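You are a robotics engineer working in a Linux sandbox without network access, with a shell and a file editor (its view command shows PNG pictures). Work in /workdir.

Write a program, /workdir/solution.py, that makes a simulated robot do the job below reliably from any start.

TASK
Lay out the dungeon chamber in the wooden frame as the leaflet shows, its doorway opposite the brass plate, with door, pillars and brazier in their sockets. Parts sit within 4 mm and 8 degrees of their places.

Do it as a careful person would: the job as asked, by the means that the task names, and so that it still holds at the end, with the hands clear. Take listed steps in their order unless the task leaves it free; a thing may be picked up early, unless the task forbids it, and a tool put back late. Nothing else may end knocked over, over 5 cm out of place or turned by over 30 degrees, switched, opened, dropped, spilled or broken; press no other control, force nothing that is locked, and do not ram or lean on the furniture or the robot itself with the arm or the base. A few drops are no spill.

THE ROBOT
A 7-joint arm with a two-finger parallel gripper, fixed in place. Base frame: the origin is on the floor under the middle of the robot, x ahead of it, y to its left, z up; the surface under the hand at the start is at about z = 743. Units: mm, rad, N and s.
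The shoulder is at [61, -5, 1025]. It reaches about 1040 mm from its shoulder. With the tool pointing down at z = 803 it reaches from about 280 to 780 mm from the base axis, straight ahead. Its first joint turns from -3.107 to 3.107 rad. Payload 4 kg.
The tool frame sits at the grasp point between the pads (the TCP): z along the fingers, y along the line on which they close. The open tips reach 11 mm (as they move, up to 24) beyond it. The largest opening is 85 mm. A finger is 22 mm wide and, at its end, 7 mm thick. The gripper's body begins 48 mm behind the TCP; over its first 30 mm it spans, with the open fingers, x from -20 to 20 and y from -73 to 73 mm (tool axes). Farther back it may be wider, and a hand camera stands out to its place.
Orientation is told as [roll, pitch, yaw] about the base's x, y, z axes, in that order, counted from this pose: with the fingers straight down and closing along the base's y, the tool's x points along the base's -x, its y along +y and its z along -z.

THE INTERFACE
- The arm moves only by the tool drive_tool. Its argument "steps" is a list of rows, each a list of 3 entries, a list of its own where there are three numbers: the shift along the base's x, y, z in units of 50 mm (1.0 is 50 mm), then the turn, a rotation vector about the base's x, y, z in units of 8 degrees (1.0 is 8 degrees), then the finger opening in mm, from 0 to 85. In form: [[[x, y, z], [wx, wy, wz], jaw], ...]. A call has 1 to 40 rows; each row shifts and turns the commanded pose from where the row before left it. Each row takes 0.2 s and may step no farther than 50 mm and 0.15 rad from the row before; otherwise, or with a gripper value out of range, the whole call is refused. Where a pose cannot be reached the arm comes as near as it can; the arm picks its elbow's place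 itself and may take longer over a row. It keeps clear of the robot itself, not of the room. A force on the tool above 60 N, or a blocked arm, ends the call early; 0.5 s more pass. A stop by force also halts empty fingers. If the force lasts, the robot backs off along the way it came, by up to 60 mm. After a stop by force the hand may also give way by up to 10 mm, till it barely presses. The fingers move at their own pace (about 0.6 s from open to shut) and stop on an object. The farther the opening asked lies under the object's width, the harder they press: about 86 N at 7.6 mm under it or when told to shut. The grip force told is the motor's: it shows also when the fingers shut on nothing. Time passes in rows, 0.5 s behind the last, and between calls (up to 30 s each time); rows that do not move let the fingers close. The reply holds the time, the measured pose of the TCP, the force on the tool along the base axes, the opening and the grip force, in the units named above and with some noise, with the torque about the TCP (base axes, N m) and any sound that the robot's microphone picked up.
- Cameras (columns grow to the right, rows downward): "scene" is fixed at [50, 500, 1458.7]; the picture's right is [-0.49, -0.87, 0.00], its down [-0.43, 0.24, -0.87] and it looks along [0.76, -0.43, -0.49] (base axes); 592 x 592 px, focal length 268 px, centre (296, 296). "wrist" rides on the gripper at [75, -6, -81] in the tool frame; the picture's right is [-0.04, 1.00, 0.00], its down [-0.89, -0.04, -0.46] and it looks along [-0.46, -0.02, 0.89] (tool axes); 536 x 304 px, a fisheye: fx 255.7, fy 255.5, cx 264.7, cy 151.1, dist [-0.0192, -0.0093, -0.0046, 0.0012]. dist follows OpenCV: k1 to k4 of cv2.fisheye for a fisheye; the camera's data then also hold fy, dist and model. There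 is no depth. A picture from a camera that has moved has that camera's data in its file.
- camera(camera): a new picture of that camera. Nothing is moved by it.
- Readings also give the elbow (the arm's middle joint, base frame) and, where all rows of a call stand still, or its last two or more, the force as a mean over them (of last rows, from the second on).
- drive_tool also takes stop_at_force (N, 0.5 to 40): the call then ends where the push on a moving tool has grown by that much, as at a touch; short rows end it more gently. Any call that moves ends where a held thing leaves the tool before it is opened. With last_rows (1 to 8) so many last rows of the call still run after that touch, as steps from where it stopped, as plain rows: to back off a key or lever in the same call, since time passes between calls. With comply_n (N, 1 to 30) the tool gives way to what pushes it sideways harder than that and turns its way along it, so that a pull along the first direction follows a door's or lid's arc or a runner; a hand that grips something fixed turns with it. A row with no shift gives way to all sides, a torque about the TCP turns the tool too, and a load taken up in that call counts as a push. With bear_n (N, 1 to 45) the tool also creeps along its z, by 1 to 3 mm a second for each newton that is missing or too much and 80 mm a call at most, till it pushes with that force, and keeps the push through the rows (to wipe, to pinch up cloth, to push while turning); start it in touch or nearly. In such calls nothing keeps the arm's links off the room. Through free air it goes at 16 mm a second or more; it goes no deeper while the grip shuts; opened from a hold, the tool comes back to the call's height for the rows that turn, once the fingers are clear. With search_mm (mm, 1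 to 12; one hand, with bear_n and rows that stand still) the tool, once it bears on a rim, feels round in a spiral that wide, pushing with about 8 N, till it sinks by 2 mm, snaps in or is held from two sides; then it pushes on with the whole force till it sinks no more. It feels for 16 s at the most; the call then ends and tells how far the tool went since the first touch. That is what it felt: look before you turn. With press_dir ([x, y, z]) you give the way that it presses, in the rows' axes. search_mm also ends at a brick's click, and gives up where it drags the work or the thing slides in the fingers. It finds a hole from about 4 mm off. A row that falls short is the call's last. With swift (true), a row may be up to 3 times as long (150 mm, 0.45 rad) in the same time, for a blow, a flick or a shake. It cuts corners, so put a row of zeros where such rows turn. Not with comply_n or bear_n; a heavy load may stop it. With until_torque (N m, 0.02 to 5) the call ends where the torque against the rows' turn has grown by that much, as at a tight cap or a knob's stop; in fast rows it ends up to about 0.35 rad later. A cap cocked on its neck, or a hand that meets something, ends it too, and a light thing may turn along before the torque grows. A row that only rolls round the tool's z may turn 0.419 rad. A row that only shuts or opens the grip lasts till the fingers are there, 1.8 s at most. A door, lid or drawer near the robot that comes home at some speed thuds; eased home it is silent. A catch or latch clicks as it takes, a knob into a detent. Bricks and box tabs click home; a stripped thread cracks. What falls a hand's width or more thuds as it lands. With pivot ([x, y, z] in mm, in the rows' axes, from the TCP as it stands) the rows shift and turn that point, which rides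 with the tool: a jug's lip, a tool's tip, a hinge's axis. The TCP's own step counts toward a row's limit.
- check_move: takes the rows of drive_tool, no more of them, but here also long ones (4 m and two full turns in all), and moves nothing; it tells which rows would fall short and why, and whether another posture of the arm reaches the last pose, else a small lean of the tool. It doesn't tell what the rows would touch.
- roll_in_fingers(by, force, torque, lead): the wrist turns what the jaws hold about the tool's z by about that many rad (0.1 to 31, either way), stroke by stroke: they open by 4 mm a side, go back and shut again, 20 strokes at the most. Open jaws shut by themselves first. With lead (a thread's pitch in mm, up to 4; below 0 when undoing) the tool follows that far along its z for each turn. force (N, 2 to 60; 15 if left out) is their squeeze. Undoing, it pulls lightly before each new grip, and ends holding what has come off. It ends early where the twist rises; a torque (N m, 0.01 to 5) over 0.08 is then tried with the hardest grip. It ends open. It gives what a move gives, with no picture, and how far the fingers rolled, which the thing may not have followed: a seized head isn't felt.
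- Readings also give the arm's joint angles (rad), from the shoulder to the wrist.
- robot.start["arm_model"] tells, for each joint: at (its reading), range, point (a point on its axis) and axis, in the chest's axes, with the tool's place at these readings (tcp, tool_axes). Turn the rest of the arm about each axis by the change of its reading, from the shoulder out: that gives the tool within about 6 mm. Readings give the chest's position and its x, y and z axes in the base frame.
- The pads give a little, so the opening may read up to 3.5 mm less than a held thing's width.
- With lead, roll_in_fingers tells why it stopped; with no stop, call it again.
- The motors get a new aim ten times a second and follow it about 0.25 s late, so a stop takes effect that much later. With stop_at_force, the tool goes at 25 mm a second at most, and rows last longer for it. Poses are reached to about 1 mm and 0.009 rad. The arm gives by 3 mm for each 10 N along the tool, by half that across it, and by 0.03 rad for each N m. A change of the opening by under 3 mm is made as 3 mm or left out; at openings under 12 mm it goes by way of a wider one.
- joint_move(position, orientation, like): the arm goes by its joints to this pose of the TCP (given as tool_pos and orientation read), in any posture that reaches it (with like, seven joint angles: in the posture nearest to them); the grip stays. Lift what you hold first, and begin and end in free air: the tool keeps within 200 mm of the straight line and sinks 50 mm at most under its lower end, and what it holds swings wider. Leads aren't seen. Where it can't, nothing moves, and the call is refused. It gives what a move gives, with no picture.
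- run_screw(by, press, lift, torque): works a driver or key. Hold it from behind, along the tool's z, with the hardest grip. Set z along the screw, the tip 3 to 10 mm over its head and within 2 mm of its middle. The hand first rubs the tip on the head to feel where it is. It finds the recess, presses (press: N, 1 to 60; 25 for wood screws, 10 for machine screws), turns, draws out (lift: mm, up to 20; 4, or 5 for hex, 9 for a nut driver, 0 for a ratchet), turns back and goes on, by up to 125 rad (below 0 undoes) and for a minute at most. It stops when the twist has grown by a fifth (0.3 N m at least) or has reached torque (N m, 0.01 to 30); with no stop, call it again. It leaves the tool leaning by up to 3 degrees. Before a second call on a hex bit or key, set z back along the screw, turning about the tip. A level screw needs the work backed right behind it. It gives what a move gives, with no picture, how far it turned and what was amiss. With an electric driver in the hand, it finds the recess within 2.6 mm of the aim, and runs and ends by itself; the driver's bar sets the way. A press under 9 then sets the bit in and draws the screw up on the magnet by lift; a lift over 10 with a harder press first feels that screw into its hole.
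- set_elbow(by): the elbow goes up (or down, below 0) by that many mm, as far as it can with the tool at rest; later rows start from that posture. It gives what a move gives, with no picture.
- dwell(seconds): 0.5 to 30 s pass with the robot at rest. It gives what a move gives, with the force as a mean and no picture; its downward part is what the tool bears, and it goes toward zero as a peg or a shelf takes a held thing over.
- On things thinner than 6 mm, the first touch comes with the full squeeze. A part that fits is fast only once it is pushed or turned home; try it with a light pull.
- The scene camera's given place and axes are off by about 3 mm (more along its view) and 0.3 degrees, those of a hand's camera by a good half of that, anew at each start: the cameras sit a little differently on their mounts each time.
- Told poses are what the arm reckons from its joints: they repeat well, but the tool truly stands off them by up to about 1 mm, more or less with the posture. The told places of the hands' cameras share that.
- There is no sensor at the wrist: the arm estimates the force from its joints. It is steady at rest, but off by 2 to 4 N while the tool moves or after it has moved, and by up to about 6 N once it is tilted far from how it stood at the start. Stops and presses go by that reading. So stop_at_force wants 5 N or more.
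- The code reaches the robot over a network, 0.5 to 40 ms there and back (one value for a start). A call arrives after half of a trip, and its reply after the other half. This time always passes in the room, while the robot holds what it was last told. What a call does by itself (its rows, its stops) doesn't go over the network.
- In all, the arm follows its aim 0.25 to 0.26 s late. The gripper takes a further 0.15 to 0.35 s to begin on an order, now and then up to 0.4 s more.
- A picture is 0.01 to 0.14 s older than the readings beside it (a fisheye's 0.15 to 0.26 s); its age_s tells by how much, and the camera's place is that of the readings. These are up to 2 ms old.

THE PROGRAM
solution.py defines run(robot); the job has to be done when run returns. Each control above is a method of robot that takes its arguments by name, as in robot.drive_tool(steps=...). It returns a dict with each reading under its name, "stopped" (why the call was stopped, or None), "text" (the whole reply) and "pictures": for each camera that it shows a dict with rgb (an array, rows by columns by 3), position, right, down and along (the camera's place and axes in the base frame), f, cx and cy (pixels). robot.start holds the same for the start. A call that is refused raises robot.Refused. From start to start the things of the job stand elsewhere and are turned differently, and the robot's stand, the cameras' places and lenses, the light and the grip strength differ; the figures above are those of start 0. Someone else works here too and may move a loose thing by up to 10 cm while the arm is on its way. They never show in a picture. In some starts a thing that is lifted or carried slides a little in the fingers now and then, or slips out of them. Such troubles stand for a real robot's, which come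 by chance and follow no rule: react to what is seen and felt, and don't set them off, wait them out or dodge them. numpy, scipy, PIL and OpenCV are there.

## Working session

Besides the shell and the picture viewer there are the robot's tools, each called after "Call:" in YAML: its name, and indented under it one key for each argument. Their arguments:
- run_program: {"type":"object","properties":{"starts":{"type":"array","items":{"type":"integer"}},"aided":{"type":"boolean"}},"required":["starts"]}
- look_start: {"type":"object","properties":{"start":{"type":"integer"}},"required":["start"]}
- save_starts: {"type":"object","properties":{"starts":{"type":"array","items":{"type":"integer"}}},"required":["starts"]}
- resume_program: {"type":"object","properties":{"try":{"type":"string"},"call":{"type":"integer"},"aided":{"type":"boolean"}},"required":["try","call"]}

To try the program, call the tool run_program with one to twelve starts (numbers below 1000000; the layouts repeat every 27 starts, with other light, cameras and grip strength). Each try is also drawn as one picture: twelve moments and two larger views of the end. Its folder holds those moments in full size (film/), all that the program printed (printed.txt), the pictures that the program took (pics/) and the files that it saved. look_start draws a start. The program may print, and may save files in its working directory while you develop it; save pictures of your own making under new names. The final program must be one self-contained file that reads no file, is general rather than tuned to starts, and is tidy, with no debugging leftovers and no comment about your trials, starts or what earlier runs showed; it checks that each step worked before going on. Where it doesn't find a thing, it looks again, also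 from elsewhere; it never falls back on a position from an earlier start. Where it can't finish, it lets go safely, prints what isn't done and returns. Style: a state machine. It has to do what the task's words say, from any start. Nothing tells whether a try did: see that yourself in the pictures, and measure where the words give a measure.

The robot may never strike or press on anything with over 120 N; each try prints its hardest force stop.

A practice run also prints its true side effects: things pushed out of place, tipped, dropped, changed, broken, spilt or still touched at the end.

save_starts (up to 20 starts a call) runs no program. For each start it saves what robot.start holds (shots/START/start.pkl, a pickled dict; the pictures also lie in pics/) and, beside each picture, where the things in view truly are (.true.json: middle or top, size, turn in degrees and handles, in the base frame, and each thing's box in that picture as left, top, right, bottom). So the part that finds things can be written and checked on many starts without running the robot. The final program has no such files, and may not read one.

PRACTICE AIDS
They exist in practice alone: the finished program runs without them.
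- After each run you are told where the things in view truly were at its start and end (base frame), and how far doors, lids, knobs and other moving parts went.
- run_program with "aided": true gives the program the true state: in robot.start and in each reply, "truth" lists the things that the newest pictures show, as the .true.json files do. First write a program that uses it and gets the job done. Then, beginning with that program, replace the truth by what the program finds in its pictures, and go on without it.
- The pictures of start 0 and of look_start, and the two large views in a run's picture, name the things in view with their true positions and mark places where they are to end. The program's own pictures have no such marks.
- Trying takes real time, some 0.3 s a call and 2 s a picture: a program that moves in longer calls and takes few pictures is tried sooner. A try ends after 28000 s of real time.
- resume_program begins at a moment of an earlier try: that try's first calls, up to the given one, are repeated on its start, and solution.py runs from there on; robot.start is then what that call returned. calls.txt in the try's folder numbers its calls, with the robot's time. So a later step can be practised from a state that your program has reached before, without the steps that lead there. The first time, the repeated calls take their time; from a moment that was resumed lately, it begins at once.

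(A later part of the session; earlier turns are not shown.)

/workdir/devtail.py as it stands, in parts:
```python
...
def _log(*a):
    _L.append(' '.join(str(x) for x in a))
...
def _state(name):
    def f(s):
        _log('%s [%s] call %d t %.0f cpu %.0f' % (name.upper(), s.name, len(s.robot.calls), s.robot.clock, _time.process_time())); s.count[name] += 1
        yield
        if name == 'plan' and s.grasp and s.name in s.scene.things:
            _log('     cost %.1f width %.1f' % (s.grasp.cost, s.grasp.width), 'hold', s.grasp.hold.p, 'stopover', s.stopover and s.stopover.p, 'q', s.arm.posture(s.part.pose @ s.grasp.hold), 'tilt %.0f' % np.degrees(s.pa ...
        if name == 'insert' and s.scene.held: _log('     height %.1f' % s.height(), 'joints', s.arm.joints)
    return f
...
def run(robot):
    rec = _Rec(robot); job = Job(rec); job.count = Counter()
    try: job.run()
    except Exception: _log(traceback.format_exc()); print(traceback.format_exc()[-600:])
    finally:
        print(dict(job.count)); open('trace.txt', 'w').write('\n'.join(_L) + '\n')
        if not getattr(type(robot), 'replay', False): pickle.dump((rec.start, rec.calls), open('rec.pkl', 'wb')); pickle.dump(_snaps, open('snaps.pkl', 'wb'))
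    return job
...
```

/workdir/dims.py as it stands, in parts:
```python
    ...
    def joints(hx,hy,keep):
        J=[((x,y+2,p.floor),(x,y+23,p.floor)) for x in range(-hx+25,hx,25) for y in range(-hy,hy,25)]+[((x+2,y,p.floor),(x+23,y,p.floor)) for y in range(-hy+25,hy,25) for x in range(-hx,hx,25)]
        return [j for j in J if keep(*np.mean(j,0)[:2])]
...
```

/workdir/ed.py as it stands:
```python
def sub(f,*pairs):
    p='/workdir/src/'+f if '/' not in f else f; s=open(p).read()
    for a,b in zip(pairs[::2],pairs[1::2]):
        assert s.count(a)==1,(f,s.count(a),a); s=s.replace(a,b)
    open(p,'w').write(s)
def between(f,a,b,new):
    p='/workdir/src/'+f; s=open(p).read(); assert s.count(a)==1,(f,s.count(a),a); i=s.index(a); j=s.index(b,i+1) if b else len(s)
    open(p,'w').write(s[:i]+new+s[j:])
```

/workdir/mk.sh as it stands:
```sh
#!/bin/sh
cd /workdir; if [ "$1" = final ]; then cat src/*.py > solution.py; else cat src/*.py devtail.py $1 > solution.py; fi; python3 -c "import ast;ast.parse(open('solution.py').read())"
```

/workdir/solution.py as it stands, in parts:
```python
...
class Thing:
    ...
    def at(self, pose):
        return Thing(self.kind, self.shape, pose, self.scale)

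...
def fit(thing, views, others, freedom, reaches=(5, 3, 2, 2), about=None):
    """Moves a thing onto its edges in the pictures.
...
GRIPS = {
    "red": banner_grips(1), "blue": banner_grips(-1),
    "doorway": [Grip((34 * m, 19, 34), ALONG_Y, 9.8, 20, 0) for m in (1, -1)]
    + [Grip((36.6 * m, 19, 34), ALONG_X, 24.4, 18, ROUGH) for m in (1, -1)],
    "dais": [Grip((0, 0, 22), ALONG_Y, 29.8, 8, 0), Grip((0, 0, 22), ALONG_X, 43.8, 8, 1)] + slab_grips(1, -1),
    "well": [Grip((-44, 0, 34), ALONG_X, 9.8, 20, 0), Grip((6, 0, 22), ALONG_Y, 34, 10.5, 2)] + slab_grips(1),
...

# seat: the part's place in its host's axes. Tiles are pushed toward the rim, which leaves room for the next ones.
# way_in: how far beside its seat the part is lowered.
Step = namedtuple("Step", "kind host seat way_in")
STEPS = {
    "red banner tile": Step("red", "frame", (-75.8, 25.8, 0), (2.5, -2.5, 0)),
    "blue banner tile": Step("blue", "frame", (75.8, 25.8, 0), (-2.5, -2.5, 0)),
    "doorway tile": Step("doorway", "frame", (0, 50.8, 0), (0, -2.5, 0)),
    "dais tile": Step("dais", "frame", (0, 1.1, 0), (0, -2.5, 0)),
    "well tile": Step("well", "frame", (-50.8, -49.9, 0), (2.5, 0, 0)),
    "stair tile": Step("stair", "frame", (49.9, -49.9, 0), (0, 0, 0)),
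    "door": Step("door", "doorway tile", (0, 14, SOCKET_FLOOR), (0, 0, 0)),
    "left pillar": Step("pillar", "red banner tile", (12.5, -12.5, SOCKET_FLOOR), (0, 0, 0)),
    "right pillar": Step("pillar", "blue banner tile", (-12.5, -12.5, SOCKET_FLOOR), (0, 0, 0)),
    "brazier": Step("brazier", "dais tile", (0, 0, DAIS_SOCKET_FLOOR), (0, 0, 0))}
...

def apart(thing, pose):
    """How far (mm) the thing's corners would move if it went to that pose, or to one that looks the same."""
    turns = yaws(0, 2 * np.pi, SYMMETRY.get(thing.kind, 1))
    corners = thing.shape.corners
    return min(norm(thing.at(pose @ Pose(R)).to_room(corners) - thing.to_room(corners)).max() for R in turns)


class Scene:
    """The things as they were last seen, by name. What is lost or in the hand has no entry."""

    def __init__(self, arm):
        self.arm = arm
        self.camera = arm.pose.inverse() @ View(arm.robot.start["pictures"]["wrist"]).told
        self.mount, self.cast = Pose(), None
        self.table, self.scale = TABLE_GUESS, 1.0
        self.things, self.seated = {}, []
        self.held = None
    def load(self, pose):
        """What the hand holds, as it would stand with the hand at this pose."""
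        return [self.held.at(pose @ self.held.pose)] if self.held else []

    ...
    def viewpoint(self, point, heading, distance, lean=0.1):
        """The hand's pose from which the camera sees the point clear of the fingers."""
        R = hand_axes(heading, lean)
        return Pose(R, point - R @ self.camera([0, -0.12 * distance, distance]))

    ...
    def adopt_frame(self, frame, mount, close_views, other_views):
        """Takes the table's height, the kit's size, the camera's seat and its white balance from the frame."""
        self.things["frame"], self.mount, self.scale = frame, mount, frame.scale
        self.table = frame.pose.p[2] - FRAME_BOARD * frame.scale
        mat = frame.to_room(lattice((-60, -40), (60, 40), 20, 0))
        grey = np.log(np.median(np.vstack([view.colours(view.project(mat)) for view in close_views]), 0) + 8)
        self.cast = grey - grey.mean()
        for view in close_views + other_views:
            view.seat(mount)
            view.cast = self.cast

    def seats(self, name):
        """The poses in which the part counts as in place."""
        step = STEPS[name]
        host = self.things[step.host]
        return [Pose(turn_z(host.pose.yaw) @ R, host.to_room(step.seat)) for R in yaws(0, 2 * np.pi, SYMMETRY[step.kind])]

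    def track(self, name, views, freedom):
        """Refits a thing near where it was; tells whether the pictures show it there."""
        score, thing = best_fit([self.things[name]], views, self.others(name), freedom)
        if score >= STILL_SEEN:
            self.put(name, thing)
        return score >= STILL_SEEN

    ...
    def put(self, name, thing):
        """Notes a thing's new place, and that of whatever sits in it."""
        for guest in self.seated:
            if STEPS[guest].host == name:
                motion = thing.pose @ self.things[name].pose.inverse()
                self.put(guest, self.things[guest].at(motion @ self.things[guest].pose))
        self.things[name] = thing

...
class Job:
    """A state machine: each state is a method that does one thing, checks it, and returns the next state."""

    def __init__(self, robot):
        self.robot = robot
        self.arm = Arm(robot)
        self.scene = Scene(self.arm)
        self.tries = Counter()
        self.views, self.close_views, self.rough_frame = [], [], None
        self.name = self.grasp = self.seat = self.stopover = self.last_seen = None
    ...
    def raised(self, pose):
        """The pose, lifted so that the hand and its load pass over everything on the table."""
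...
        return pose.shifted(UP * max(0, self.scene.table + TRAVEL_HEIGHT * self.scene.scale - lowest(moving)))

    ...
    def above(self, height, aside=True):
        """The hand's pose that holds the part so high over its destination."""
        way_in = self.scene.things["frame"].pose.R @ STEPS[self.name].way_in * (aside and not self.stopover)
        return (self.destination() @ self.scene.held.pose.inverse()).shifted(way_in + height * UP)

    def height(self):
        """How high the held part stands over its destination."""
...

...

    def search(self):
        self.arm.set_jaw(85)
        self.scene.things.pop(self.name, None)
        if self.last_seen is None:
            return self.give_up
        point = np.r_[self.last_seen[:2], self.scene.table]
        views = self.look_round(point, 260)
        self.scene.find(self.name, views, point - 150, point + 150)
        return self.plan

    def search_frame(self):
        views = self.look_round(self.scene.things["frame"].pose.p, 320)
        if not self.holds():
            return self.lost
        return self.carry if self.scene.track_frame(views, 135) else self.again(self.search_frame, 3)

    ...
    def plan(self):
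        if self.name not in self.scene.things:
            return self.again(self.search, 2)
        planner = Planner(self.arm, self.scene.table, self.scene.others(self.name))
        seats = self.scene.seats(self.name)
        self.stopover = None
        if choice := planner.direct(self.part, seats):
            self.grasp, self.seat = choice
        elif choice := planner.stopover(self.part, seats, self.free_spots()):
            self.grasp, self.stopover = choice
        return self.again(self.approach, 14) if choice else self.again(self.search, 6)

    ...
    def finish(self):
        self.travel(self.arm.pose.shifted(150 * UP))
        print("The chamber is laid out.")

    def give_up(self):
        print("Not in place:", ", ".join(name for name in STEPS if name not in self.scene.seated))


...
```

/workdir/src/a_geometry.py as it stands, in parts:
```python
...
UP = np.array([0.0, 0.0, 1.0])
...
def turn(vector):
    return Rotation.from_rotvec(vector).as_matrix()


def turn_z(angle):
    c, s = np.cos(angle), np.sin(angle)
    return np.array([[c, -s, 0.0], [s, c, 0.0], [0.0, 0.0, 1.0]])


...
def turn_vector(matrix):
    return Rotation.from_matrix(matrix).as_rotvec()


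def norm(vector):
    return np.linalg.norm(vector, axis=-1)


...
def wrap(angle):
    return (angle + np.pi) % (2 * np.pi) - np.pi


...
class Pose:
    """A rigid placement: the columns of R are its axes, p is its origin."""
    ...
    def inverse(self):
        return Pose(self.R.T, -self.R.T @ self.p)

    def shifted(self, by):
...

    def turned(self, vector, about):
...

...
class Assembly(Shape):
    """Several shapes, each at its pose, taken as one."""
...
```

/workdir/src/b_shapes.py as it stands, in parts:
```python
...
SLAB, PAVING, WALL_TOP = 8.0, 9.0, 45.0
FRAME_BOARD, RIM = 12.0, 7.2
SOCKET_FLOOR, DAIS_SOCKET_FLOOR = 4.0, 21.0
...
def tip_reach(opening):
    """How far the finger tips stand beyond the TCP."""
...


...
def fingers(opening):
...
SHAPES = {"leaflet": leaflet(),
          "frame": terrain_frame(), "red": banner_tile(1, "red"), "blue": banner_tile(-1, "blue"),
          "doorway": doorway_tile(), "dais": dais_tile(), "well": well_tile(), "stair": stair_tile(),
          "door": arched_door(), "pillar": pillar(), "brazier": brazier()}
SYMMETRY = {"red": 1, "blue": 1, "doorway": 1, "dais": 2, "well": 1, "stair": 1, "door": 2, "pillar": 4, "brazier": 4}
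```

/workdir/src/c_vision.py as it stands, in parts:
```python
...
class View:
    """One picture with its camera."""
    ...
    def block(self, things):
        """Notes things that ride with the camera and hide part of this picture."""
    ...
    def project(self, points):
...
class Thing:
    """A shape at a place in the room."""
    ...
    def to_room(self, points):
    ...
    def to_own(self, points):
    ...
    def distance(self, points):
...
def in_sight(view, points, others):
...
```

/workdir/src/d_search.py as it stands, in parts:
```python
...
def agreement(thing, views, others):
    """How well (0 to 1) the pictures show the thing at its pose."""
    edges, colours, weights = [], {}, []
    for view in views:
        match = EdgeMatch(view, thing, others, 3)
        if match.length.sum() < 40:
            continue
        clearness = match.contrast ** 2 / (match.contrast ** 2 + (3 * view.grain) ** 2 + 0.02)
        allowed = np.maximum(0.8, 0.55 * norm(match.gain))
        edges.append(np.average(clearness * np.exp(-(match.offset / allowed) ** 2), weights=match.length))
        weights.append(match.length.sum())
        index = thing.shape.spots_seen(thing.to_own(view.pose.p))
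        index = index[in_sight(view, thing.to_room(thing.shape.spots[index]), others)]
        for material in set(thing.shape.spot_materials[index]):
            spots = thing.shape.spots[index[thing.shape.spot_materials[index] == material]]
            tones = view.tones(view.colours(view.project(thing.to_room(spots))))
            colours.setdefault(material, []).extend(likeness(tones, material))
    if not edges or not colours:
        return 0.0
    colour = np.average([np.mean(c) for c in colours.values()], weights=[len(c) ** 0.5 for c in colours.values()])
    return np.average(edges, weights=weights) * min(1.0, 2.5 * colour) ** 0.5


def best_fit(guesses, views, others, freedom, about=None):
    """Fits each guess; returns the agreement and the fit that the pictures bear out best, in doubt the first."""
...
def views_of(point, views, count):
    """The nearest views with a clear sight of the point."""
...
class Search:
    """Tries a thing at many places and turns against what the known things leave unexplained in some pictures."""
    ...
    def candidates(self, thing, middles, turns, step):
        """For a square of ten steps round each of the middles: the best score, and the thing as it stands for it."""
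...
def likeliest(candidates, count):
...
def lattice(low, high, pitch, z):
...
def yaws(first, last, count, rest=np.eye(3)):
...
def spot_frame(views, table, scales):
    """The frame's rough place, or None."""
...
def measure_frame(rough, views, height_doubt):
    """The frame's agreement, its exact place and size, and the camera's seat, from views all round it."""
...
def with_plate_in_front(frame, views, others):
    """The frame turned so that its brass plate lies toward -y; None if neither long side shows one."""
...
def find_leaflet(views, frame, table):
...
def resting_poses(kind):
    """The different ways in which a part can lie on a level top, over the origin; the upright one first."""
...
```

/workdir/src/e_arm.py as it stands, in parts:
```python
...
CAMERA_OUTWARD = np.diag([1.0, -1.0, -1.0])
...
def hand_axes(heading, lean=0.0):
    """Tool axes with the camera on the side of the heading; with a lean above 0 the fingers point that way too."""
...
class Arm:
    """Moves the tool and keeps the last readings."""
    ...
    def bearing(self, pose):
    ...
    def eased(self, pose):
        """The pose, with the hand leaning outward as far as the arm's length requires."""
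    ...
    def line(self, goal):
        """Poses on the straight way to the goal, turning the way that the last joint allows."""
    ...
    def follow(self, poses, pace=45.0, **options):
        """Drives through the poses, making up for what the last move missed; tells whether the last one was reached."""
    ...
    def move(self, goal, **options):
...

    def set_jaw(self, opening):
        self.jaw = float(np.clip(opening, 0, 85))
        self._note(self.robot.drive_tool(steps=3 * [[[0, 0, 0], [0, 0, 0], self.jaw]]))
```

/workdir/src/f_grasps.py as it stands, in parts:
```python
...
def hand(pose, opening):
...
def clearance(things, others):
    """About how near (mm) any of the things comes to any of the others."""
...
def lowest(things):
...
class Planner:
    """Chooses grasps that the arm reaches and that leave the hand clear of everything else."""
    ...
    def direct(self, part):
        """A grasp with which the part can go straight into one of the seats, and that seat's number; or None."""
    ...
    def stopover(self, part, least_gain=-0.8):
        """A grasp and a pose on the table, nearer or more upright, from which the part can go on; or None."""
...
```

```bash
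cd /workdir && python3 - <<'E'
from ed import *
between('d_search.py','        down = planes[i, :3]','        if stable','''        down = planes[i, :3]
        room = heights - heights[i] * planes[:, :3] @ down - 2 * norm(np.cross(planes[:, :3], down))
        stable = room.min() > -0.01 and (down[2] < 0.5 or heights[i] < 25)
''')
E
cat > src/g_scene.py <<'E'


# ---------------------------------------------------------------- the leaflet's steps

# seat: the part's place in its host's axes. Tiles go close to the rim, which leaves room for the next ones.
# way_in: how far beside its seat the part is lowered.
Step = namedtuple("Step", "kind host seat way_in")
STEPS = {
    "red banner tile": Step("red", "frame", (-75.8, 25.8, 0), (2.5, -2.5, 0)),
    "blue banner tile": Step("blue", "frame", (75.8, 25.8, 0), (-2.5, -2.5, 0)),
    "doorway tile": Step("doorway", "frame", (0, 50.8, 0), (0, -2.5, 0)),
    "dais tile": Step("dais", "frame", (0, 1.1, 0), (0, -2.5, 0)),
    "well tile": Step("well", "frame", (-50.8, -49.9, 0), (2.5, 0, 0)),
    "stair tile": Step("stair", "frame", (49.9, -49.9, 0), (0, 0, 0)),
    "door": Step("door", "doorway tile", (0, 14, SOCKET_FLOOR), (0, 0, 0)),
    "left pillar": Step("pillar", "red banner tile", (12.5, -12.5, SOCKET_FLOOR), (0, 0, 0)),
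    "right pillar": Step("pillar", "blue banner tile", (-12.5, -12.5, SOCKET_FLOOR), (0, 0, 0)),
    "brazier": Step("brazier", "dais tile", (0, 0, DAIS_SOCKET_FLOOR), (0, 0, 0))}


# ---------------------------------------------------------------- what is known of the table

TABLE_GUESS = 743.0
TABLE_AREA = np.array([330, -520]), np.array([900, 640])

# Levels of agreement.
GLIMPSED, SEEN, WELL_SEEN = 0.32, 0.45, 0.6

# How freely a thing may shift and turn in a fit.
SLIDES = [10, 10, 0.5, 0.003, 0.003, 0.3]
SITS = [1.5, 1.5, 0.2, 0.002, 0.002, 0.02]
TUMBLES = [6, 6, 2, 0.15, 0.15, 0.2]
IN_FINGERS = [2, 0.3, 0.6, 0.01, 0.08, 0.06]


def apart(thing, pose):
    """How far (mm) the thing's corners would move if it went to that pose, or to one that looks the same."""
    turns = yaws(0, 2 * np.pi, SYMMETRY[thing.kind])
    corners = thing.shape.corners
    return min(norm(thing.at(pose @ Pose(R)).to_room(corners) - thing.to_room(corners)).max() for R in turns)


def refit_in_hand(part, view, tool):
    """The agreement and the fit of a held part, after trying each way in which it may have slid in the fingers."""
    slides = [(lambda pose, mm: pose.shifted(-mm * UP), (3, 6, 9, 12, 16, 20, -4)),
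              (lambda pose, rad: pose.turned(rad * tool.R[:, 1], tool.p), (0.1, -0.1, 0.2, -0.2, 0.35, -0.35)),
              (lambda pose, mm: pose.shifted(mm * tool.R[:, 0]), (4, -4, 8, -8))]
    if part.kind in ("brazier", "well"):
        slides.append((lambda pose, rad: pose.turned(rad * pose.R[:, 2], tool.p), (0.12, -0.12, 0.3, -0.3, 0.6, -0.6)))
    for _ in range(3):
        before = part
        for slide, amounts in slides:
            guesses = [part.at(slide(part.pose, amount)) for amount in (0,) + amounts]
            score, part = best_fit(guesses, [view], [], IN_FINGERS, tool)
        if apart(before, part.pose) < 2:
            break
    return score, part


class Scene:
    """The things as they were last seen, by name. What is lost or in the hand has no entry."""

    def __init__(self, arm):
        self.arm = arm
        self.camera = arm.pose.inverse() @ View(arm.robot.start["pictures"]["wrist"]).told
        self.mount, self.cast = Pose(), None
        self.table, self.scale = TABLE_GUESS, 1.0
        self.things, self.seated = {}, []
        self.held = None

    def others(self, *names):
        return [thing for name, thing in self.things.items() if name not in names]

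    def load(self, pose):
        """What the hand holds, as it would stand with the hand at this pose."""
        return [self.held.at(pose @ self.held.pose)] if self.held else []

    def look(self):
        """Takes a picture, and sees in it how a held part sits in the fingers."""
        pose = self.arm.pose
        picture = self.arm.robot.camera(camera="wrist")["pictures"]["wrist"]
        view = View(picture, self.mount, hand(pose, self.arm.width)[:1])
        if self.cast is not None:
            view.cast = self.cast
        for part in self.load(pose):
            score, part = refit_in_hand(part, view, pose)
            if score >= GLIMPSED:
                self.held = part.at(pose.inverse() @ part.pose)
        view.block(self.load(pose))
        return view

    def viewpoint(self, point, heading, distance):
        """The hand's pose from which the camera sees the point clear of the fingers."""
        R = hand_axes(heading)
        return Pose(R, point - R @ self.camera([0, -0.12 * distance, distance]))

    def adopt_frame(self, frame, mount, close_views, other_views):
        """Takes the table's height, the kit's size, the camera's seat and its white balance from the frame."""
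        self.things["frame"], self.mount, self.scale = frame, mount, frame.scale
        self.table = frame.pose.p[2] - FRAME_BOARD * frame.scale
        mat = frame.to_room(lattice((-60, -40), (60, 40), 20, 0))
        colours = [view.colours(view.project(mat))[in_sight(view, mat, [])] for view in close_views]
        grey = np.log(np.median(np.vstack(colours), 0) + 8)
        self.cast = grey - grey.mean()
        for view in close_views + other_views:
            view.seat(mount)
            view.cast = self.cast

    def seats(self, name):
        """The poses in which the part counts as in place."""
        step = STEPS[name]
        host = self.things[step.host]
        return [Pose(turn_z(host.pose.yaw) @ R, host.to_room(step.seat)) for R in yaws(0, 2 * np.pi, SYMMETRY[step.kind])]

    def accept(self, name):
        """Counts the part as seated if it was last seen in its place; tells whether it was."""
        part, seat = self.things[name], self.seats(name)[0]
        level = part.at(Pose(turn_z(part.pose.yaw), np.r_[part.pose.p[:2], seat.p[2]]))
        if part.pose.tilt > 0.06 or abs(part.pose.p[2] - seat.p[2]) > 2.6 or apart(level, seat) > 2.8:
            return False
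        self.things[name] = level
        self.seated.append(name)
        return True

    def put(self, name, thing):
        """Notes a thing's new place, and that of whatever sits in it."""
        for guest in self.seated:
            if STEPS[guest].host == name:
                motion = thing.pose @ self.things[name].pose.inverse()
                self.put(guest, self.things[guest].at(motion @ self.things[guest].pose))
        self.things[name] = thing

    def track(self, name, views, freedom):
        """Refits a thing near where it was; tells whether the pictures show it there."""
        score, thing = best_fit([self.things[name]], views, self.others(name), freedom)
        if score >= GLIMPSED:
            self.put(name, thing)
        return score >= GLIMPSED

    def track_frame(self, views, reach):
        """Refits the frame together with all that sits in it, if need be searching so far round it."""
        frame, loose = self.things["frame"], self.others("frame", *self.seated)
        members = [self.things[name] for name in ["frame"] + self.seated]
        shape = Assembly([(m.shape, Pose(frame.pose.R.T @ m.pose.R, frame.to_own(m.pose.p))) for m in members])
        level = Pose(turn_z(frame.pose.yaw), np.r_[frame.pose.p[:2], self.table + FRAME_BOARD * self.scale])
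        expected = Thing("chamber", shape, level, self.scale)
        score, chamber = best_fit([expected], views, loose, SLIDES)
        if score < WELL_SEEN:
            middles = lattice(expected.middle - reach, expected.middle + reach, 30, expected.middle[2])
            turns = yaws(level.yaw - 0.8, level.yaw + 0.8, 40)
            guesses = likeliest(Search(views, loose, 1.5).candidates(expected, middles, turns, 3), 4)
            score, chamber = best_fit([chamber] + guesses, views, loose, SLIDES)
        if score >= SEEN:
            self.put("frame", frame.at(chamber.pose))
        return score >= SEEN

    def find(self, name, views, area, enough, fallen=False):
        """Searches an area for a loose part, first where it was last seen; tells whether it was found."""
        kind = STEPS[name].kind
        last = [self.things.pop(name)] if name in self.things else []
        freedom = TUMBLES if fallen else SLIDES
        best = best_fit(last, views, self.others(), freedom)
        for guesses in self._guesses(Thing(kind, SHAPES[kind], Pose(), self.scale), views, area, fallen):
            for guess in guesses:
                score, part = best_fit([guess], views, self.others(), freedom)
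                if score > best[0] + 0.02 and self._has_room_for(part, 3):
                    best = score, part
            if best[0] >= WELL_SEEN:
                break
        if best[0] >= enough:
            self.things[name] = best[1]
        return best[0] >= enough

    def _has_room_for(self, part, doubt):
        return lowest([part]) > self.table - doubt and clearance([part], self.others()) > -doubt

    def _guesses(self, part, views, area, fallen):
        """Batches of likely poses: on the table, lying in the frame, and propped up on something."""
        def scan(search, rests, floors, area):
            for rest in rests:
                middle = part.at(Pose(rest.R, rest.p * part.scale)).middle[2]
                symmetry = 1 if rest.tilt else SYMMETRY[part.kind]
                turns = yaws(0, 2 * np.pi / symmetry, 48 // symmetry, rest.R)
                middles = [m for z in floors for m in sorted(lattice(*area, 25, z + middle), key=search.busy)[-130:]]
                guesses = likeliest(search.candidates(part, middles, turns, 2.5), 30)
                yield from itertools.islice((guess for guess in guesses if self._has_room_for(guess, 6)), 6)

        rests = resting_poses(part.kind)
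        yield scan(Search(views, self.others()), rests if fallen else rests[:1], [self.table], area)
        if fallen:
            search = Search(views, self.others("frame", *self.seated), 1.5)
            frame = self.things["frame"]
            corners = frame.to_room(frame.shape.corners)[:, :2]
            area = np.maximum(area[0], corners.min(0) - 20), np.minimum(area[1], corners.max(0) + 20)
            yield scan(search, rests, frame.pose.p[2] + np.array([0, PAVING, 25]), area)
            tips = [turn(0.3 * turn_z(k * np.pi / 2) @ X) for k in range(4)]
            propped = [Pose(tip @ rest.R, rest.p) for rest in rests[:2] for tip in tips]
            yield scan(search, propped, frame.pose.p[2] + np.array([4, 16, 28]), area)
E
cat > src/h_job.py <<'E'


# ---------------------------------------------------------------- the job

SURVEY = [(560, -280, 0.1), (560, 60, 0.1), (560, 400, 0.1),
          (670, 450, 0.42), (690, 200, 0.42), (690, -80, 0.42), (670, -330, 0.42)]
TRAVEL_HEIGHT, AIM_HEIGHT = 92.0, 18.0
TOUCH, PUSH = 6.0, 12.0
SQUEEZE = 7.0
NUDGES = np.array([(0, 0, 0), (0, 0, 0), (1.6, 0, 0), (-1.6, 0, 0), (0, -1.6, 0), (0, 1.6, 0)])
MOST_TRIES = {"survey": 3, "search": 8, "search_table": 3, "search_frame": 4, "approach": 14, "carry": 12, "aim": 30,
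              "inspect": 3}


class Job:
    """A state machine: each state is a method that does one thing, checks it, and returns the next state."""

    def __init__(self, robot):
        self.robot = robot
        self.arm = Arm(robot)
        self.scene = Scene(self.arm)
        self.tries, self.jams = Counter(), 0
        self.views, self.close_views, self.rough_frame = [], [], None
        self.name = self.grasp = self.seat = self.stopover = self.last_seen = None

    def run(self):
        state = self.survey
        while state:
            self.tries[self.name, state] += 1
            if self.tries[self.name, state] > MOST_TRIES.get(state.__name__, np.inf):
                state = self.give_up
            state = state()

    # Helpers of the states.

    @property
    def part(self):
        return self.scene.things[self.name]

    def raised(self, pose):
        """The pose, lifted so that the hand and its load pass over everything on the table."""
        moving = hand(pose, self.arm.jaw) + self.scene.load(pose)
        return pose.shifted(UP * max(0, self.scene.table + TRAVEL_HEIGHT * self.scene.scale - lowest(moving)))

    def rise(self):
        goal = self.raised(self.arm.pose)
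        return norm(goal.p - self.arm.pose.p) < 3 or self.arm.move(goal, pace=20)

    def travel(self, goal):
        if not self.rise():
            return False
        way = self.arm.line(self.arm.eased(self.raised(goal)))
        return self.arm.follow([self.raised(self.arm.eased(pose)) for pose in way])

    def look_from(self, poses):
        views = []
        for pose in poses:
            self.travel(pose)
            if self.scene.held and not self.holds():
                break
            views.append(self.scene.look())
        return views

    def look_round(self, point, distance, twists=(2.1, 0, -2.1)):
        headings = self.arm.bearing(Pose(CAMERA_OUTWARD, point)) + np.copysign(1, self.arm.joints[6]) * np.array(twists)
        return self.look_from([self.scene.viewpoint(point, heading, distance) for heading in headings])

    def look_everywhere(self, shift):
        self.arm.set_jaw(85)
        poses = []
        for x, y, lean in SURVEY:
            R = hand_axes(np.arctan2(y, x), lean)
            poses.append(Pose(R, [x, y + shift, self.scene.table + 330] - R @ self.scene.camera.p))
        return self.look_from(poses)

    def holds(self):
        return self.arm.width > self.arm.jaw + 2

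    def destination(self):
        return self.stopover or self.scene.seats(self.name)[self.seat]

    def above(self, height, on_way_in=True):
        """The hand's pose that holds the part so high over its destination."""
        pose = (self.destination() @ self.scene.held.pose.inverse()).shifted(height * UP)
        if on_way_in and not self.stopover:
            return pose.shifted(self.scene.things["frame"].pose.R @ (STEPS[self.name].way_in + NUDGES[self.jams]))
        return pose

    def height(self):
        """How high the held part stands over its destination."""
        return self.arm.pose(self.scene.held.pose.p)[2] - self.destination().p[2]

    def planner(self, part):
        """A planner that knows some free spots in easy reach, where the part can be put down for a moment."""
        others = self.scene.others(self.name)
        spots = lattice((440, -280), (700, 400), 20, self.scene.table)
        room = np.min([thing.distance(spots + 5 * UP) for thing in others], 0) - part.radius
        merit = np.minimum(room, 55) - 0.03 * norm(spots - part.pose.p) - 0.2 * (norm(spots[:, :2]) - 640).clip(0)
        chosen = []
        for spot in spots[np.argsort(-merit)]:
            if len(chosen) < 4 and all(norm(spot - other) > 100 for other in chosen):
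                chosen.append(spot)
        return Planner(self.arm, self.scene.table, others, self.scene.seats(self.name), chosen)

    # States that get to know the table.

    def survey(self):
        self.views = self.look_everywhere(30 * (self.tries[None, self.survey] - 1))
        return self.find_frame

    def find_frame(self):
        rough = spot_frame(self.views, self.scene.table + FRAME_BOARD, (0.95, 1.03))
        if rough is None:
            return self.survey
        self.close_views = self.look_round(rough.pose.p, 240)
        score, self.rough_frame, _ = measure_frame(rough, self.close_views + views_of(rough.middle, self.views, 3), 18)
        return self.feel_mat if score >= SEEN else self.survey

    def feel_mat(self):
        frame = self.rough_frame
        touching = Pose(hand_axes(wrap(2 * frame.pose.yaw + np.pi) / 2), frame.pose.p + tip_reach(0) * UP)
        self.travel(touching)
        self.close_views.append(self.scene.look())
        self.arm.set_jaw(0)
        self.arm.move(touching.shifted(-35 * UP), pace=3, stop_at_force=TOUCH)
        if not self.arm.stopped:
            return self.survey
        frame.pose.p[2] = self.arm.pose.p[2] - tip_reach(0)
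        self.arm.move(self.arm.pose.shifted(10 * UP))
        self.close_views.append(self.scene.look())
        score, frame, mount = measure_frame(frame, self.close_views + views_of(frame.middle, self.views, 3), 0)
        frame = with_plate_in_front(frame, self.close_views, []) if score >= SEEN else None
        if frame is None:
            return self.survey
        self.scene.adopt_frame(frame, mount, self.close_views, self.views)
        return self.find_parts

    def find_parts(self):
        views = self.look_from([Pose(hand_axes(0, 0.75), [700, 0, self.scene.table + 330])])
        views.append(View(self.robot.start["pictures"]["scene"]))
        if leaflet := find_leaflet(views, self.scene.things["frame"], self.scene.table):
            self.scene.things["leaflet"] = leaflet
        for name in sorted(STEPS, key=lambda name: STEPS[name].kind == "pillar"):
            self.scene.find(name, self.views + self.close_views[:3], TABLE_AREA, GLIMPSED)
        return self.next_step

    # States that look for what is not where it was.

    def search(self):
        self.arm.jaw = 85.0
        point = np.r_[self.last_seen[:2], self.scene.table]
        self.views = self.look_round(point, 230, np.array([2.1, 0, -2.1]) + 0.3 * (self.tries[self.name, self.search] % 3 - 1))
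        found = self.scene.find(self.name, self.views, (point[:2] - 150, point[:2] + 150), SEEN, fallen=True)
        return self.plan if found else self.search_table

    def search_table(self):
        views = self.views + self.look_everywhere(30 * (self.tries[self.name, self.search_table] - 2))
        if not self.scene.find(self.name, views, TABLE_AREA, GLIMPSED, fallen=True):
            return self.search_table
        self.last_seen = self.part.middle
        return self.search

    def search_frame(self):
        views = self.look_round(self.scene.things["frame"].pose.p, 320)
        if not self.holds():
            return self.lost
        return self.carry if self.scene.track_frame(views, 135) else self.search_frame

    def lost(self):
        self.last_seen, self.scene.held = self.arm.pose(self.scene.held.middle), None
        self.rise()
        return self.search

    # States that fetch a part.

    def next_step(self):
        self.name, self.views = next((name for name in STEPS if name not in self.scene.seated), None), []
        if self.name is None:
            return self.inspect
        return self.plan if self.name in self.scene.things else self.search_table

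    def plan(self):
        if self.scene.accept(self.name):
            return self.next_step
        planner = self.planner(self.part)
        self.stopover, self.last_seen, self.jams = None, self.part.middle, 0
        if choice := planner.direct(self.part):
            self.grasp, self.seat = choice
        elif choice := planner.stopover(self.part):
            self.grasp, self.stopover = choice
        return self.approach if choice else self.search

    def approach(self):
        planned = self.part
        goal = planned.pose @ self.grasp.hold
        self.rise()
        self.arm.jaw = self.grasp.opening
        if not self.travel(goal.shifted(-40 * goal.R[:, 2])):
            return self.plan
        if not self.scene.find(self.name, [self.scene.look()], (planned.middle[:2] - 125, planned.middle[:2] + 125), SEEN):
            return self.search
        return self.take if apart(planned, self.part.pose) < 5 else self.plan

    def take(self):
        planned = self.part
        goal = planned.pose @ self.grasp.hold
        there = self.arm.follow([goal.shifted(-40 * goal.R[:, 2]), goal], stop_at_force=TOUCH)
        if not (there and self.scene.track(self.name, [self.scene.look()], SLIDES) and apart(planned, self.part.pose) < 4):
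            self.arm.back_off()
            return self.search
        off = (self.arm.pose.inverse() @ self.part.pose)(self.grasp.hold.p)
        self.arm.set_jaw(self.grasp.width - SQUEEZE)
        if not self.holds() or self.arm.width > self.grasp.width + 3:
            return self.let_go
        self.scene.held = self.scene.things.pop(self.name).at(self.grasp.hold.inverse().shifted(off * [1, 0, 1]))
        return self.carry

    def carry(self):
        arrived = self.travel(self.above(0))
        if not self.holds():
            return self.lost
        return self.aim if arrived else self.carry

    # States that put it in place.

    def aim(self):
        views = [self.scene.look()]
        if not self.stopover:
            expected = self.destination()
            if not self.scene.track_frame(views, 15):
                return self.search_frame
            if STEPS[self.name].host != "frame":
                self.scene.track(STEPS[self.name].host, views, SITS)
            if norm(self.destination().p - expected.p) > 5:
                return self.carry
        if self.height() < AIM_HEIGHT + 8:
            return self.insert
        self.arm.follow([self.above(self.height()), self.above(AIM_HEIGHT)], stop_at_force=TOUCH)
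        if not self.holds():
            return self.lost
        return self.jammed if self.arm.stopped else self.aim

    def insert(self):
        if self.arm.move(self.above(11), stop_at_force=TOUCH) and self.arm.move(self.above(2), pace=2, stop_at_force=PUSH):
            if any(STEPS[self.name].way_in):
                self.arm.move(self.above(2, False), pace=2, stop_at_force=TOUCH)
            self.arm.move(self.above(-12, not any(STEPS[self.name].way_in)), pace=2, stop_at_force=PUSH)
        if not self.holds():
            return self.lost
        return self.let_go if self.arm.stopped and self.height() < (6 if self.stopover else 2.3) else self.jammed

    def jammed(self):
        self.arm.move(self.arm.pose.shifted(max(AIM_HEIGHT - self.height(), 8) * UP), pace=10)
        self.jams = (self.jams + 1) % len(NUDGES)
        return self.aim if self.holds() else self.lost

    def let_go(self):
        if self.scene.held:
            self.scene.things[self.name], self.scene.held = self.scene.held.at(self.destination()), None
        self.last_seen = self.part.middle
        self.arm.set_jaw(self.grasp.opening)
        self.arm.back_off()
        return self.check

    def check(self):
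        if not self.scene.track(self.name, [self.scene.look()], SLIDES if self.stopover else TUMBLES):
            return self.search
        if self.stopover:
            return self.plan
        return self.next_step if self.scene.accept(self.name) else self.search

    # Last states.

    def inspect(self):
        return self.finish

    def finish(self):
        self.travel(self.arm.pose.shifted(150 * UP))
        print("The chamber is laid out.")

    def give_up(self):
        print("Not in place:", ", ".join(name for name in STEPS if name not in self.scene.seated))


def run(robot):
    Job(robot).run()
E
python3 - <<'E'
from ed import *
sub('e_arm.py','    def set_jaw','''    def back_off(self):
        self.move(self.pose.shifted(-40 * self.pose.R[:, 2]), pace=12)

    def set_jaw''')
sub('h_job.py','''    def search(self):
''','''    def search(self):
        self.rise()
''')
sub('g_scene.py','''        if best[0] >= enough:
            self.things[name] = best[1]
''','''        if best[0] >= enough:
            self.things[name] = best[1].at(likest(last[0], best[1].pose)) if last else best[1]
''')
between('g_scene.py','def apart','def refit_in_hand','''def corner_shift(thing, pose):
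    return norm(thing.at(pose).to_room(thing.shape.corners) - thing.to_room(thing.shape.corners)).max()


def likest(thing, pose):
    """Of the poses that look the same as the given one, that nearest to the thing's own."""
    return min((pose @ Pose(R) for R in yaws(0, 2 * np.pi, SYMMETRY[thing.kind])), key=lambda p: corner_shift(thing, p))


def apart(thing, pose):
    """How far (mm) the thing's corners would have to move for it to look as in that pose."""
    return corner_shift(thing, likest(thing, pose))


''')
s=open('devtail.py').read()
s=s.replace("        if name == 'insert' and","        if name == 'find_parts':\n            T = s.robot.start.get('truth'); L = s.scene.things.get('leaflet'); _log('     scale %.3f' % s.scene.scale, T and '%.3f' % (T[0]['size'][0] / 232.8 / s.scene.scale), 'mount', s.scene.mount.p, 1000 * turn_vector(s.scene.mount.R), 'leaflet', L and L.middle, L and '%.0f' % np.degrees(L.pose.yaw))\n        if name == 'insert' and")
s=s.replace("print(dict(job.count));","print({k: v for k, v in job.count.items() if k in ('approach', 'search', 'search_table', 'search_frame', 'lost', 'jammed') or k == 'survey' and v > 1}, 'cpu %.0f' % _time.process_time());")
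open('devtail.py','w').write(s)
E
./mk.sh; python3 - <<'E'
from dev import *
for k in GRIPS: print(k,[(tuple((-r.R[2]).round(2).tolist())) for r in resting_poses(k)])
E
```

```text
red [(-0.0, -0.0, -1.0), (-1.0, -0.0, 0.03), (1.0, -0.0, 0.03), (0.0, 1.0, 0.03), (-0.0, -1.0, 0.03)]
blue [(-0.0, -0.0, -1.0), (1.0, -0.0, 0.03), (-1.0, -0.0, 0.03), (0.0, 1.0, 0.03), (-0.0, -1.0, 0.03)]
doorway [(-0.0, -0.0, -1.0), (0.0, 1.0, 0.03), (-1.0, -0.0, 0.03), (1.0, -0.0, 0.03), (-0.0, -0.68, 0.73)]
dais [(-0.0, -0.0, -1.0), (-0.0, -0.87, 0.5), (0.0, -0.0, 1.0)]
well [(-0.0, -0.0, -1.0), (0.0, 1.0, 0.03), (-0.0, -1.0, 0.03), (-1.0, -0.0, 0.03), (0.29, -0.0, 0.96)]
stair [(-0.0, -0.0, -1.0), (-0.0, -1.0, 0.03), (0.0, 1.0, 0.03), (1.0, -0.0, 0.03), (-0.41, -0.0, 0.91)]
door [(-0.0, -0.0, -1.0), (-0.0, -1.0, 0.05), (-0.98, -0.0, 0.2), (0.83, -0.0, 0.56), (0.56, -0.0, 0.83), (0.2, -0.0, 0.98)]
pillar [(-0.0, -0.0, -1.0), (-1.0, -0.0, 0.0)]
brazier [(-0.0, -0.0, -1.0)]
```

Call:
run_program:
  starts: [0,2,3,4,6,7,8,9]
  aided: true

```text
start 0: the program ran to its end; ended at 387 s after 216 calls; force stops 0; side effects: none; picture: runs/014_start0/film.png
truly, at the start (base frame, mm): terrain frame middle [615.0, 48.0, 752.0], turned -89.0 degrees; red banner tile middle [476.0, 278.0, 764.0], turned -157.0 degrees; blue banner tile middle [551.0, -228.0, 764.0], turned -98.0 degrees; doorway tile middle [701.0, -165.0, 764.0], turned -77.0 degrees; dais tile middle [606.0, 390.0, 755.0], turned -28.0 degrees; well tile middle [588.0, -133.0, 764.0], turned -33.0 degrees; stair tile middle [747.0, 290.0, 764.0], turned -8.0 degrees; arched door middle [671.0, -271.0, 770.0], turned 22.0 degrees; stone pillar middle [699.0, -327.0, 769.0], turned -82.0 degrees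; stone pillar middle [686.0, 346.0, 769.0], turned -110.0 degrees; brazier middle [665.0, 289.0, 764.0], turned -83.0 degrees
truly, at the end (base frame, mm): terrain frame middle [615.0, 48.0, 752.0], turned -89.0 degrees; red banner tile middle [638.0, 118.0, 775.0], turned -89.0 degrees; blue banner tile middle [639.0, -23.0, 775.0], turned -89.0 degrees; doorway tile middle [662.0, 49.0, 775.0], turned -89.0 degrees; dais tile middle [616.0, 47.0, 766.0], turned 91.0 degrees; well tile middle [567.0, 94.0, 775.0], turned -89.0 degrees; stair tile middle [569.0, 1.0, 775.0], turned -89.0 degrees; arched door middle [675.0, 49.0, 785.0], turned 91.0 degrees; stone pillar middle [627.0, 106.0, 784.0], turned 1.0 degrees; stone pillar middle [628.0, -11.0, 784.0], turned 89.0 degrees; brazier middle [616.0, 47.0, 795.0], turned -90.0 degrees; leaflet middle [928.0, 151.0, 872.0], turned -95.0 degrees
The chamber is laid out.
{'approach': 11, 'search': 1} cpu 60

start 2: the program ran to its end; ended at 406 s after 239 calls; force stops 0; side effects: none; picture: runs/014_start2/film.png
truly, at the start (base frame, mm): terrain frame middle [636.0, -21.0, 747.0], turned -114.0 degrees; red banner tile middle [771.0, 139.0, 759.0], turned -81.0 degrees; blue banner tile middle [426.0, -259.0, 759.0], turned -139.0 degrees; doorway tile middle [530.0, 69.0, 759.0], turned 63.0 degrees; dais tile middle [658.0, 300.0, 750.0], turned 0.0 degrees; well tile middle [681.0, -271.0, 759.0], turned 59.0 degrees; stair tile middle [583.0, -266.0, 759.0], turned -35.0 degrees; arched door middle [764.0, 250.0, 765.0], turned -108.0 degrees; stone pillar middle [564.0, -341.0, 764.0], turned -84.0 degrees; stone pillar middle [606.0, 160.0, 764.0], turned -96.0 degrees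; brazier middle [522.0, -326.0, 759.0], turned -124.0 degrees
truly, at the end (base frame, mm): terrain frame middle [636.0, -21.0, 747.0], turned -114.0 degrees; red banner tile middle [687.0, 34.0, 770.0], turned -114.0 degrees; blue banner tile middle [629.0, -95.0, 770.0], turned -114.0 degrees; doorway tile middle [680.0, -40.0, 770.0], turned -114.0 degrees; dais tile middle [637.0, -21.0, 761.0], turned 66.0 degrees; well tile middle [614.0, 42.0, 770.0], turned -114.0 degrees; stair tile middle [575.0, -43.0, 770.0], turned -114.0 degrees; arched door middle [692.0, -46.0, 780.0], turned -114.0 degrees; stone pillar middle [624.0, -80.0, 779.0], turned -24.0 degrees; stone pillar middle [672.0, 28.0, 779.0], turned -25.0 degrees; brazier middle [638.0, -21.0, 790.0], turned -114.0 degrees; leaflet middle [928.0, -86.0, 864.0], turned -91.0 degrees
The chamber is laid out.
{'approach': 10, 'jammed': 7} cpu 53

start 3: the program ran to its end; ended at 435 s after 251 calls; force stops 0; side effects: none; picture: runs/014_start3/film.png
truly, at the start (base frame, mm): terrain frame middle [625.0, 39.0, 751.0], turned -105.0 degrees; red banner tile middle [507.0, 208.0, 764.0], turned -174.0 degrees; blue banner tile middle [586.0, -222.0, 764.0], turned -84.0 degrees; doorway tile middle [715.0, -273.0, 764.0], turned -84.0 degrees; dais tile middle [614.0, 295.0, 754.0], turned 2.0 degrees; well tile middle [557.0, -323.0, 764.0], turned 19.0 degrees; stair tile middle [794.0, 201.0, 764.0], turned 17.0 degrees; arched door middle [824.0, 277.0, 770.0], turned -127.0 degrees; stone pillar middle [660.0, -334.0, 769.0], turned -90.0 degrees; stone pillar middle [629.0, -391.0, 769.0], turned -91.0 degrees; brazier middle [673.0, 192.0, 764.0], turned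 -119.0 degrees
truly, at the end (base frame, mm): terrain frame middle [564.0, -37.0, 751.0], turned -103.0 degrees; red banner tile middle [605.0, 30.0, 776.0], turned -103.0 degrees; blue banner tile middle [571.0, -116.0, 776.0], turned -103.0 degrees; doorway tile middle [611.0, -49.0, 776.0], turned -103.0 degrees; dais tile middle [563.0, -36.0, 766.0], turned 77.0 degrees; well tile middle [526.0, 23.0, 776.0], turned -103.0 degrees; stair tile middle [503.0, -73.0, 776.0], turned -103.0 degrees; arched door middle [624.0, -51.0, 786.0], turned -103.0 degrees; stone pillar middle [590.0, 21.0, 785.0], turned -14.0 degrees; stone pillar middle [561.0, -101.0, 785.0], turned -14.0 degrees; brazier middle [563.0, -36.0, 796.0], turned 167.0 degrees; leaflet middle [935.0, -121.0, 879.0], turned -90.0 degrees
The chamber is laid out.
{'approach': 10, 'search_frame': 1, 'jammed': 9} cpu 68

start 4: the program ran to its end; ended at 382 s after 215 calls; force stops 0; side effects: none; picture: runs/014_start4/film.png
truly, at the start (base frame, mm): terrain frame middle [638.0, -52.0, 750.0], turned -85.0 degrees; red banner tile middle [809.0, 176.0, 763.0], turned -112.0 degrees; blue banner tile middle [680.0, -262.0, 763.0], turned -1.0 degrees; doorway tile middle [420.0, -259.0, 763.0], turned 172.0 degrees; dais tile middle [626.0, 292.0, 754.0], turned 1.0 degrees; well tile middle [572.0, -252.0, 763.0], turned 28.0 degrees; stair tile middle [459.0, 203.0, 763.0], turned -93.0 degrees; arched door middle [573.0, -330.0, 770.0], turned -173.0 degrees; stone pillar middle [715.0, 290.0, 769.0], turned -99.0 degrees; stone pillar middle [660.0, -351.0, 769.0], turned -132.0 degrees; brazier middle [661.0, 134.0, 763.0], turned -138.0 degrees
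truly, at the end (base frame, mm): terrain frame middle [638.0, -52.0, 750.0], turned -85.0 degrees; red banner tile middle [657.0, 26.0, 775.0], turned -85.0 degrees; blue banner tile middle [670.0, -125.0, 775.0], turned -85.0 degrees; doorway tile middle [689.0, -48.0, 775.0], turned -85.0 degrees; dais tile middle [639.0, -53.0, 766.0], turned -85.0 degrees; well tile middle [583.0, -6.0, 775.0], turned -85.0 degrees; stair tile middle [593.0, -106.0, 775.0], turned -85.0 degrees; arched door middle [703.0, -47.0, 786.0], turned 95.0 degrees; stone pillar middle [646.0, 12.0, 785.0], turned -175.0 degrees; stone pillar middle [657.0, -114.0, 785.0], turned -174.0 degrees; brazier middle [639.0, -53.0, 796.0], turned -175.0 degrees; leaflet middle [898.0, -139.0, 866.0], turned -83.0 degrees
The chamber is laid out.
{'approach': 10, 'jammed': 2} cpu 52

start 6: the program ran to its end; ended at 427 s after 253 calls; force stops 0; side effects: crypt door is still touched; picture: runs/014_start6/film.png
truly, at the start (base frame, mm): terrain frame middle [630.0, 102.0, 751.0], turned -66.0 degrees; red banner tile middle [751.0, -163.0, 765.0], turned 7.0 degrees; blue banner tile middle [746.0, 314.0, 765.0], turned 106.0 degrees; doorway tile middle [440.0, -145.0, 765.0], turned -7.0 degrees; dais tile middle [619.0, 433.0, 755.0], turned 6.0 degrees; well tile middle [611.0, -109.0, 765.0], turned 11.0 degrees; stair tile middle [547.0, 310.0, 765.0], turned -78.0 degrees; arched door middle [770.0, 419.0, 772.0], turned -63.0 degrees; stone pillar middle [572.0, -307.0, 771.0], turned -83.0 degrees; stone pillar middle [628.0, 321.0, 771.0], turned -84.0 degrees; brazier middle [675.0, -256.0, 765.0], turned -119.0 degrees
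truly, at the end (base frame, mm): terrain frame middle [634.0, 97.0, 751.0], turned -68.0 degrees; red banner tile middle [629.0, 180.0, 777.0], turned -68.0 degrees; blue banner tile middle [688.0, 32.0, 777.0], turned -68.0 degrees; doorway tile middle [684.0, 115.0, 777.0], turned -68.0 degrees; dais tile middle [634.0, 97.0, 767.0], turned -68.0 degrees; well tile middle [564.0, 127.0, 777.0], turned -68.0 degrees; stair tile middle [604.0, 29.0, 777.0], turned -68.0 degrees; arched door middle [705.0, 107.0, 854.0], turned -72.0 degrees; stone pillar middle [572.0, -307.0, 771.0], turned -83.0 degrees; brazier middle [675.0, -256.0, 765.0], turned -119.0 degrees; leaflet middle [952.0, 28.0, 865.0], turned -97.0 degrees
Not in place: door, left pillar, right pillar, brazier
{'approach': 8, 'jammed': 26, 'search_frame': 1} cpu 74

start 7: the program ran to its end; ended at 580 s after 298 calls; force stops 0; side effects: none; picture: runs/014_start7/film.png
truly, at the start (base frame, mm): terrain frame middle [676.0, 133.0, 753.0], turned -84.0 degrees; red banner tile middle [521.0, -197.0, 767.0], turned 104.0 degrees; blue banner tile middle [746.0, 337.0, 767.0], turned 130.0 degrees; doorway tile middle [765.0, -119.0, 767.0], turned -85.0 degrees; dais tile middle [521.0, 450.0, 756.0], turned -38.0 degrees; well tile middle [553.0, -67.0, 767.0], turned 12.0 degrees; stair tile middle [454.0, 295.0, 767.0], turned -76.0 degrees; arched door middle [650.0, -264.0, 773.0], turned 108.0 degrees; stone pillar middle [557.0, 352.0, 772.0], turned -112.0 degrees; stone pillar middle [738.0, 454.0, 772.0], turned -53.0 degrees; brazier middle [679.0, -79.0, 767.0], turned -69.0 degrees
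truly, at the end (base frame, mm): terrain frame middle [676.0, 133.0, 753.0], turned -84.0 degrees; red banner tile middle [695.0, 215.0, 779.0], turned -84.0 degrees; blue banner tile middle [712.0, 57.0, 779.0], turned -84.0 degrees; doorway tile middle [729.0, 140.0, 779.0], turned -84.0 degrees; dais tile middle [678.0, 133.0, 769.0], turned 96.0 degrees; well tile middle [618.0, 180.0, 779.0], turned -84.0 degrees; stair tile middle [630.0, 74.0, 779.0], turned -84.0 degrees; arched door middle [745.0, 141.0, 790.0], turned -84.0 degrees; stone pillar middle [684.0, 201.0, 789.0], turned -84.0 degrees; stone pillar middle [698.0, 69.0, 789.0], turned 7.0 degrees; brazier middle [677.0, 133.0, 801.0], turned -84.0 degrees; leaflet middle [984.0, 113.0, 869.0], turned -79.0 degrees
The chamber is laid out.
{'approach': 16, 'lost': 2, 'search': 3} cpu 79

start 8: the program ran to its end; ended at 364 s after 211 calls; force stops 0; side effects: none; picture: runs/014_start8/film.png
truly, at the start (base frame, mm): terrain frame middle [625.0, 89.0, 750.0], turned -79.0 degrees; red banner tile middle [743.0, 336.0, 763.0], turned -40.0 degrees; blue banner tile middle [531.0, -238.0, 763.0], turned -43.0 degrees; doorway tile middle [730.0, -146.0, 763.0], turned -94.0 degrees; dais tile middle [463.0, 401.0, 753.0], turned -13.0 degrees; well tile middle [440.0, 230.0, 763.0], turned -64.0 degrees; stair tile middle [433.0, -1.0, 763.0], turned -30.0 degrees; arched door middle [627.0, -102.0, 770.0], turned -74.0 degrees; stone pillar middle [573.0, 491.0, 769.0], turned -44.0 degrees; stone pillar middle [654.0, -173.0, 769.0], turned -118.0 degrees; brazier middle [586.0, 333.0, 763.0], turned -95.0 degrees
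truly, at the end (base frame, mm): terrain frame middle [626.0, 89.0, 750.0], turned -79.0 degrees; red banner tile middle [637.0, 172.0, 776.0], turned -79.0 degrees; blue banner tile middle [667.0, 16.0, 776.0], turned -79.0 degrees; doorway tile middle [678.0, 100.0, 776.0], turned -79.0 degrees; dais tile middle [627.0, 89.0, 766.0], turned -79.0 degrees; well tile middle [564.0, 131.0, 776.0], turned -79.0 degrees; stair tile middle [584.0, 29.0, 776.0], turned -79.0 degrees; arched door middle [692.0, 102.0, 787.0], turned -79.0 degrees; stone pillar middle [652.0, 27.0, 786.0], turned -169.0 degrees; stone pillar middle [627.0, 157.0, 786.0], turned 11.0 degrees; brazier middle [627.0, 89.0, 798.0], turned -79.0 degrees; leaflet middle [935.0, 27.0, 871.0], turned -94.0 degrees
The chamber is laid out.
{'approach': 10, 'jammed': 1} cpu 50

start 9: the program ran to its end; ended at 360 s after 204 calls; force stops 0; side effects: none; picture: runs/014_start9/film.png
truly, at the start (base frame, mm): terrain frame middle [631.0, 13.0, 752.0], turned -47.0 degrees; red banner tile middle [582.0, 252.0, 765.0], turned 164.0 degrees; blue banner tile middle [462.0, -117.0, 765.0], turned 103.0 degrees; doorway tile middle [786.0, 265.0, 765.0], turned 32.0 degrees; dais tile middle [492.0, 339.0, 756.0], turned 26.0 degrees; well tile middle [713.0, -184.0, 765.0], turned -67.0 degrees; stair tile middle [529.0, -277.0, 765.0], turned 165.0 degrees; arched door middle [675.0, 203.0, 771.0], turned -163.0 degrees; stone pillar middle [639.0, 375.0, 770.0], turned -61.0 degrees; stone pillar middle [682.0, -362.0, 770.0], turned -108.0 degrees; brazier middle [582.0, -190.0, 765.0], turned -79.0 degrees
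truly, at the end (base frame, mm): terrain frame middle [631.0, 13.0, 752.0], turned -47.0 degrees; red banner tile middle [600.0, 80.0, 776.0], turned -46.0 degrees; blue banner tile middle [697.0, -22.0, 776.0], turned -47.0 degrees; doorway tile middle [666.0, 45.0, 776.0], turned -47.0 degrees; dais tile middle [632.0, 13.0, 767.0], turned -46.0 degrees; well tile middle [565.0, 15.0, 776.0], turned -47.0 degrees; stair tile middle [629.0, -53.0, 776.0], turned -47.0 degrees; arched door middle [676.0, 55.0, 786.0], turned 133.0 degrees; stone pillar middle [681.0, -21.0, 785.0], turned -137.0 degrees; stone pillar middle [600.0, 64.0, 785.0], turned -135.0 degrees; brazier middle [632.0, 13.0, 796.0], turned -46.0 degrees; leaflet middle [978.0, 40.0, 870.0], turned -92.0 degrees
The chamber is laid out.
{'approach': 10} cpu 51
```

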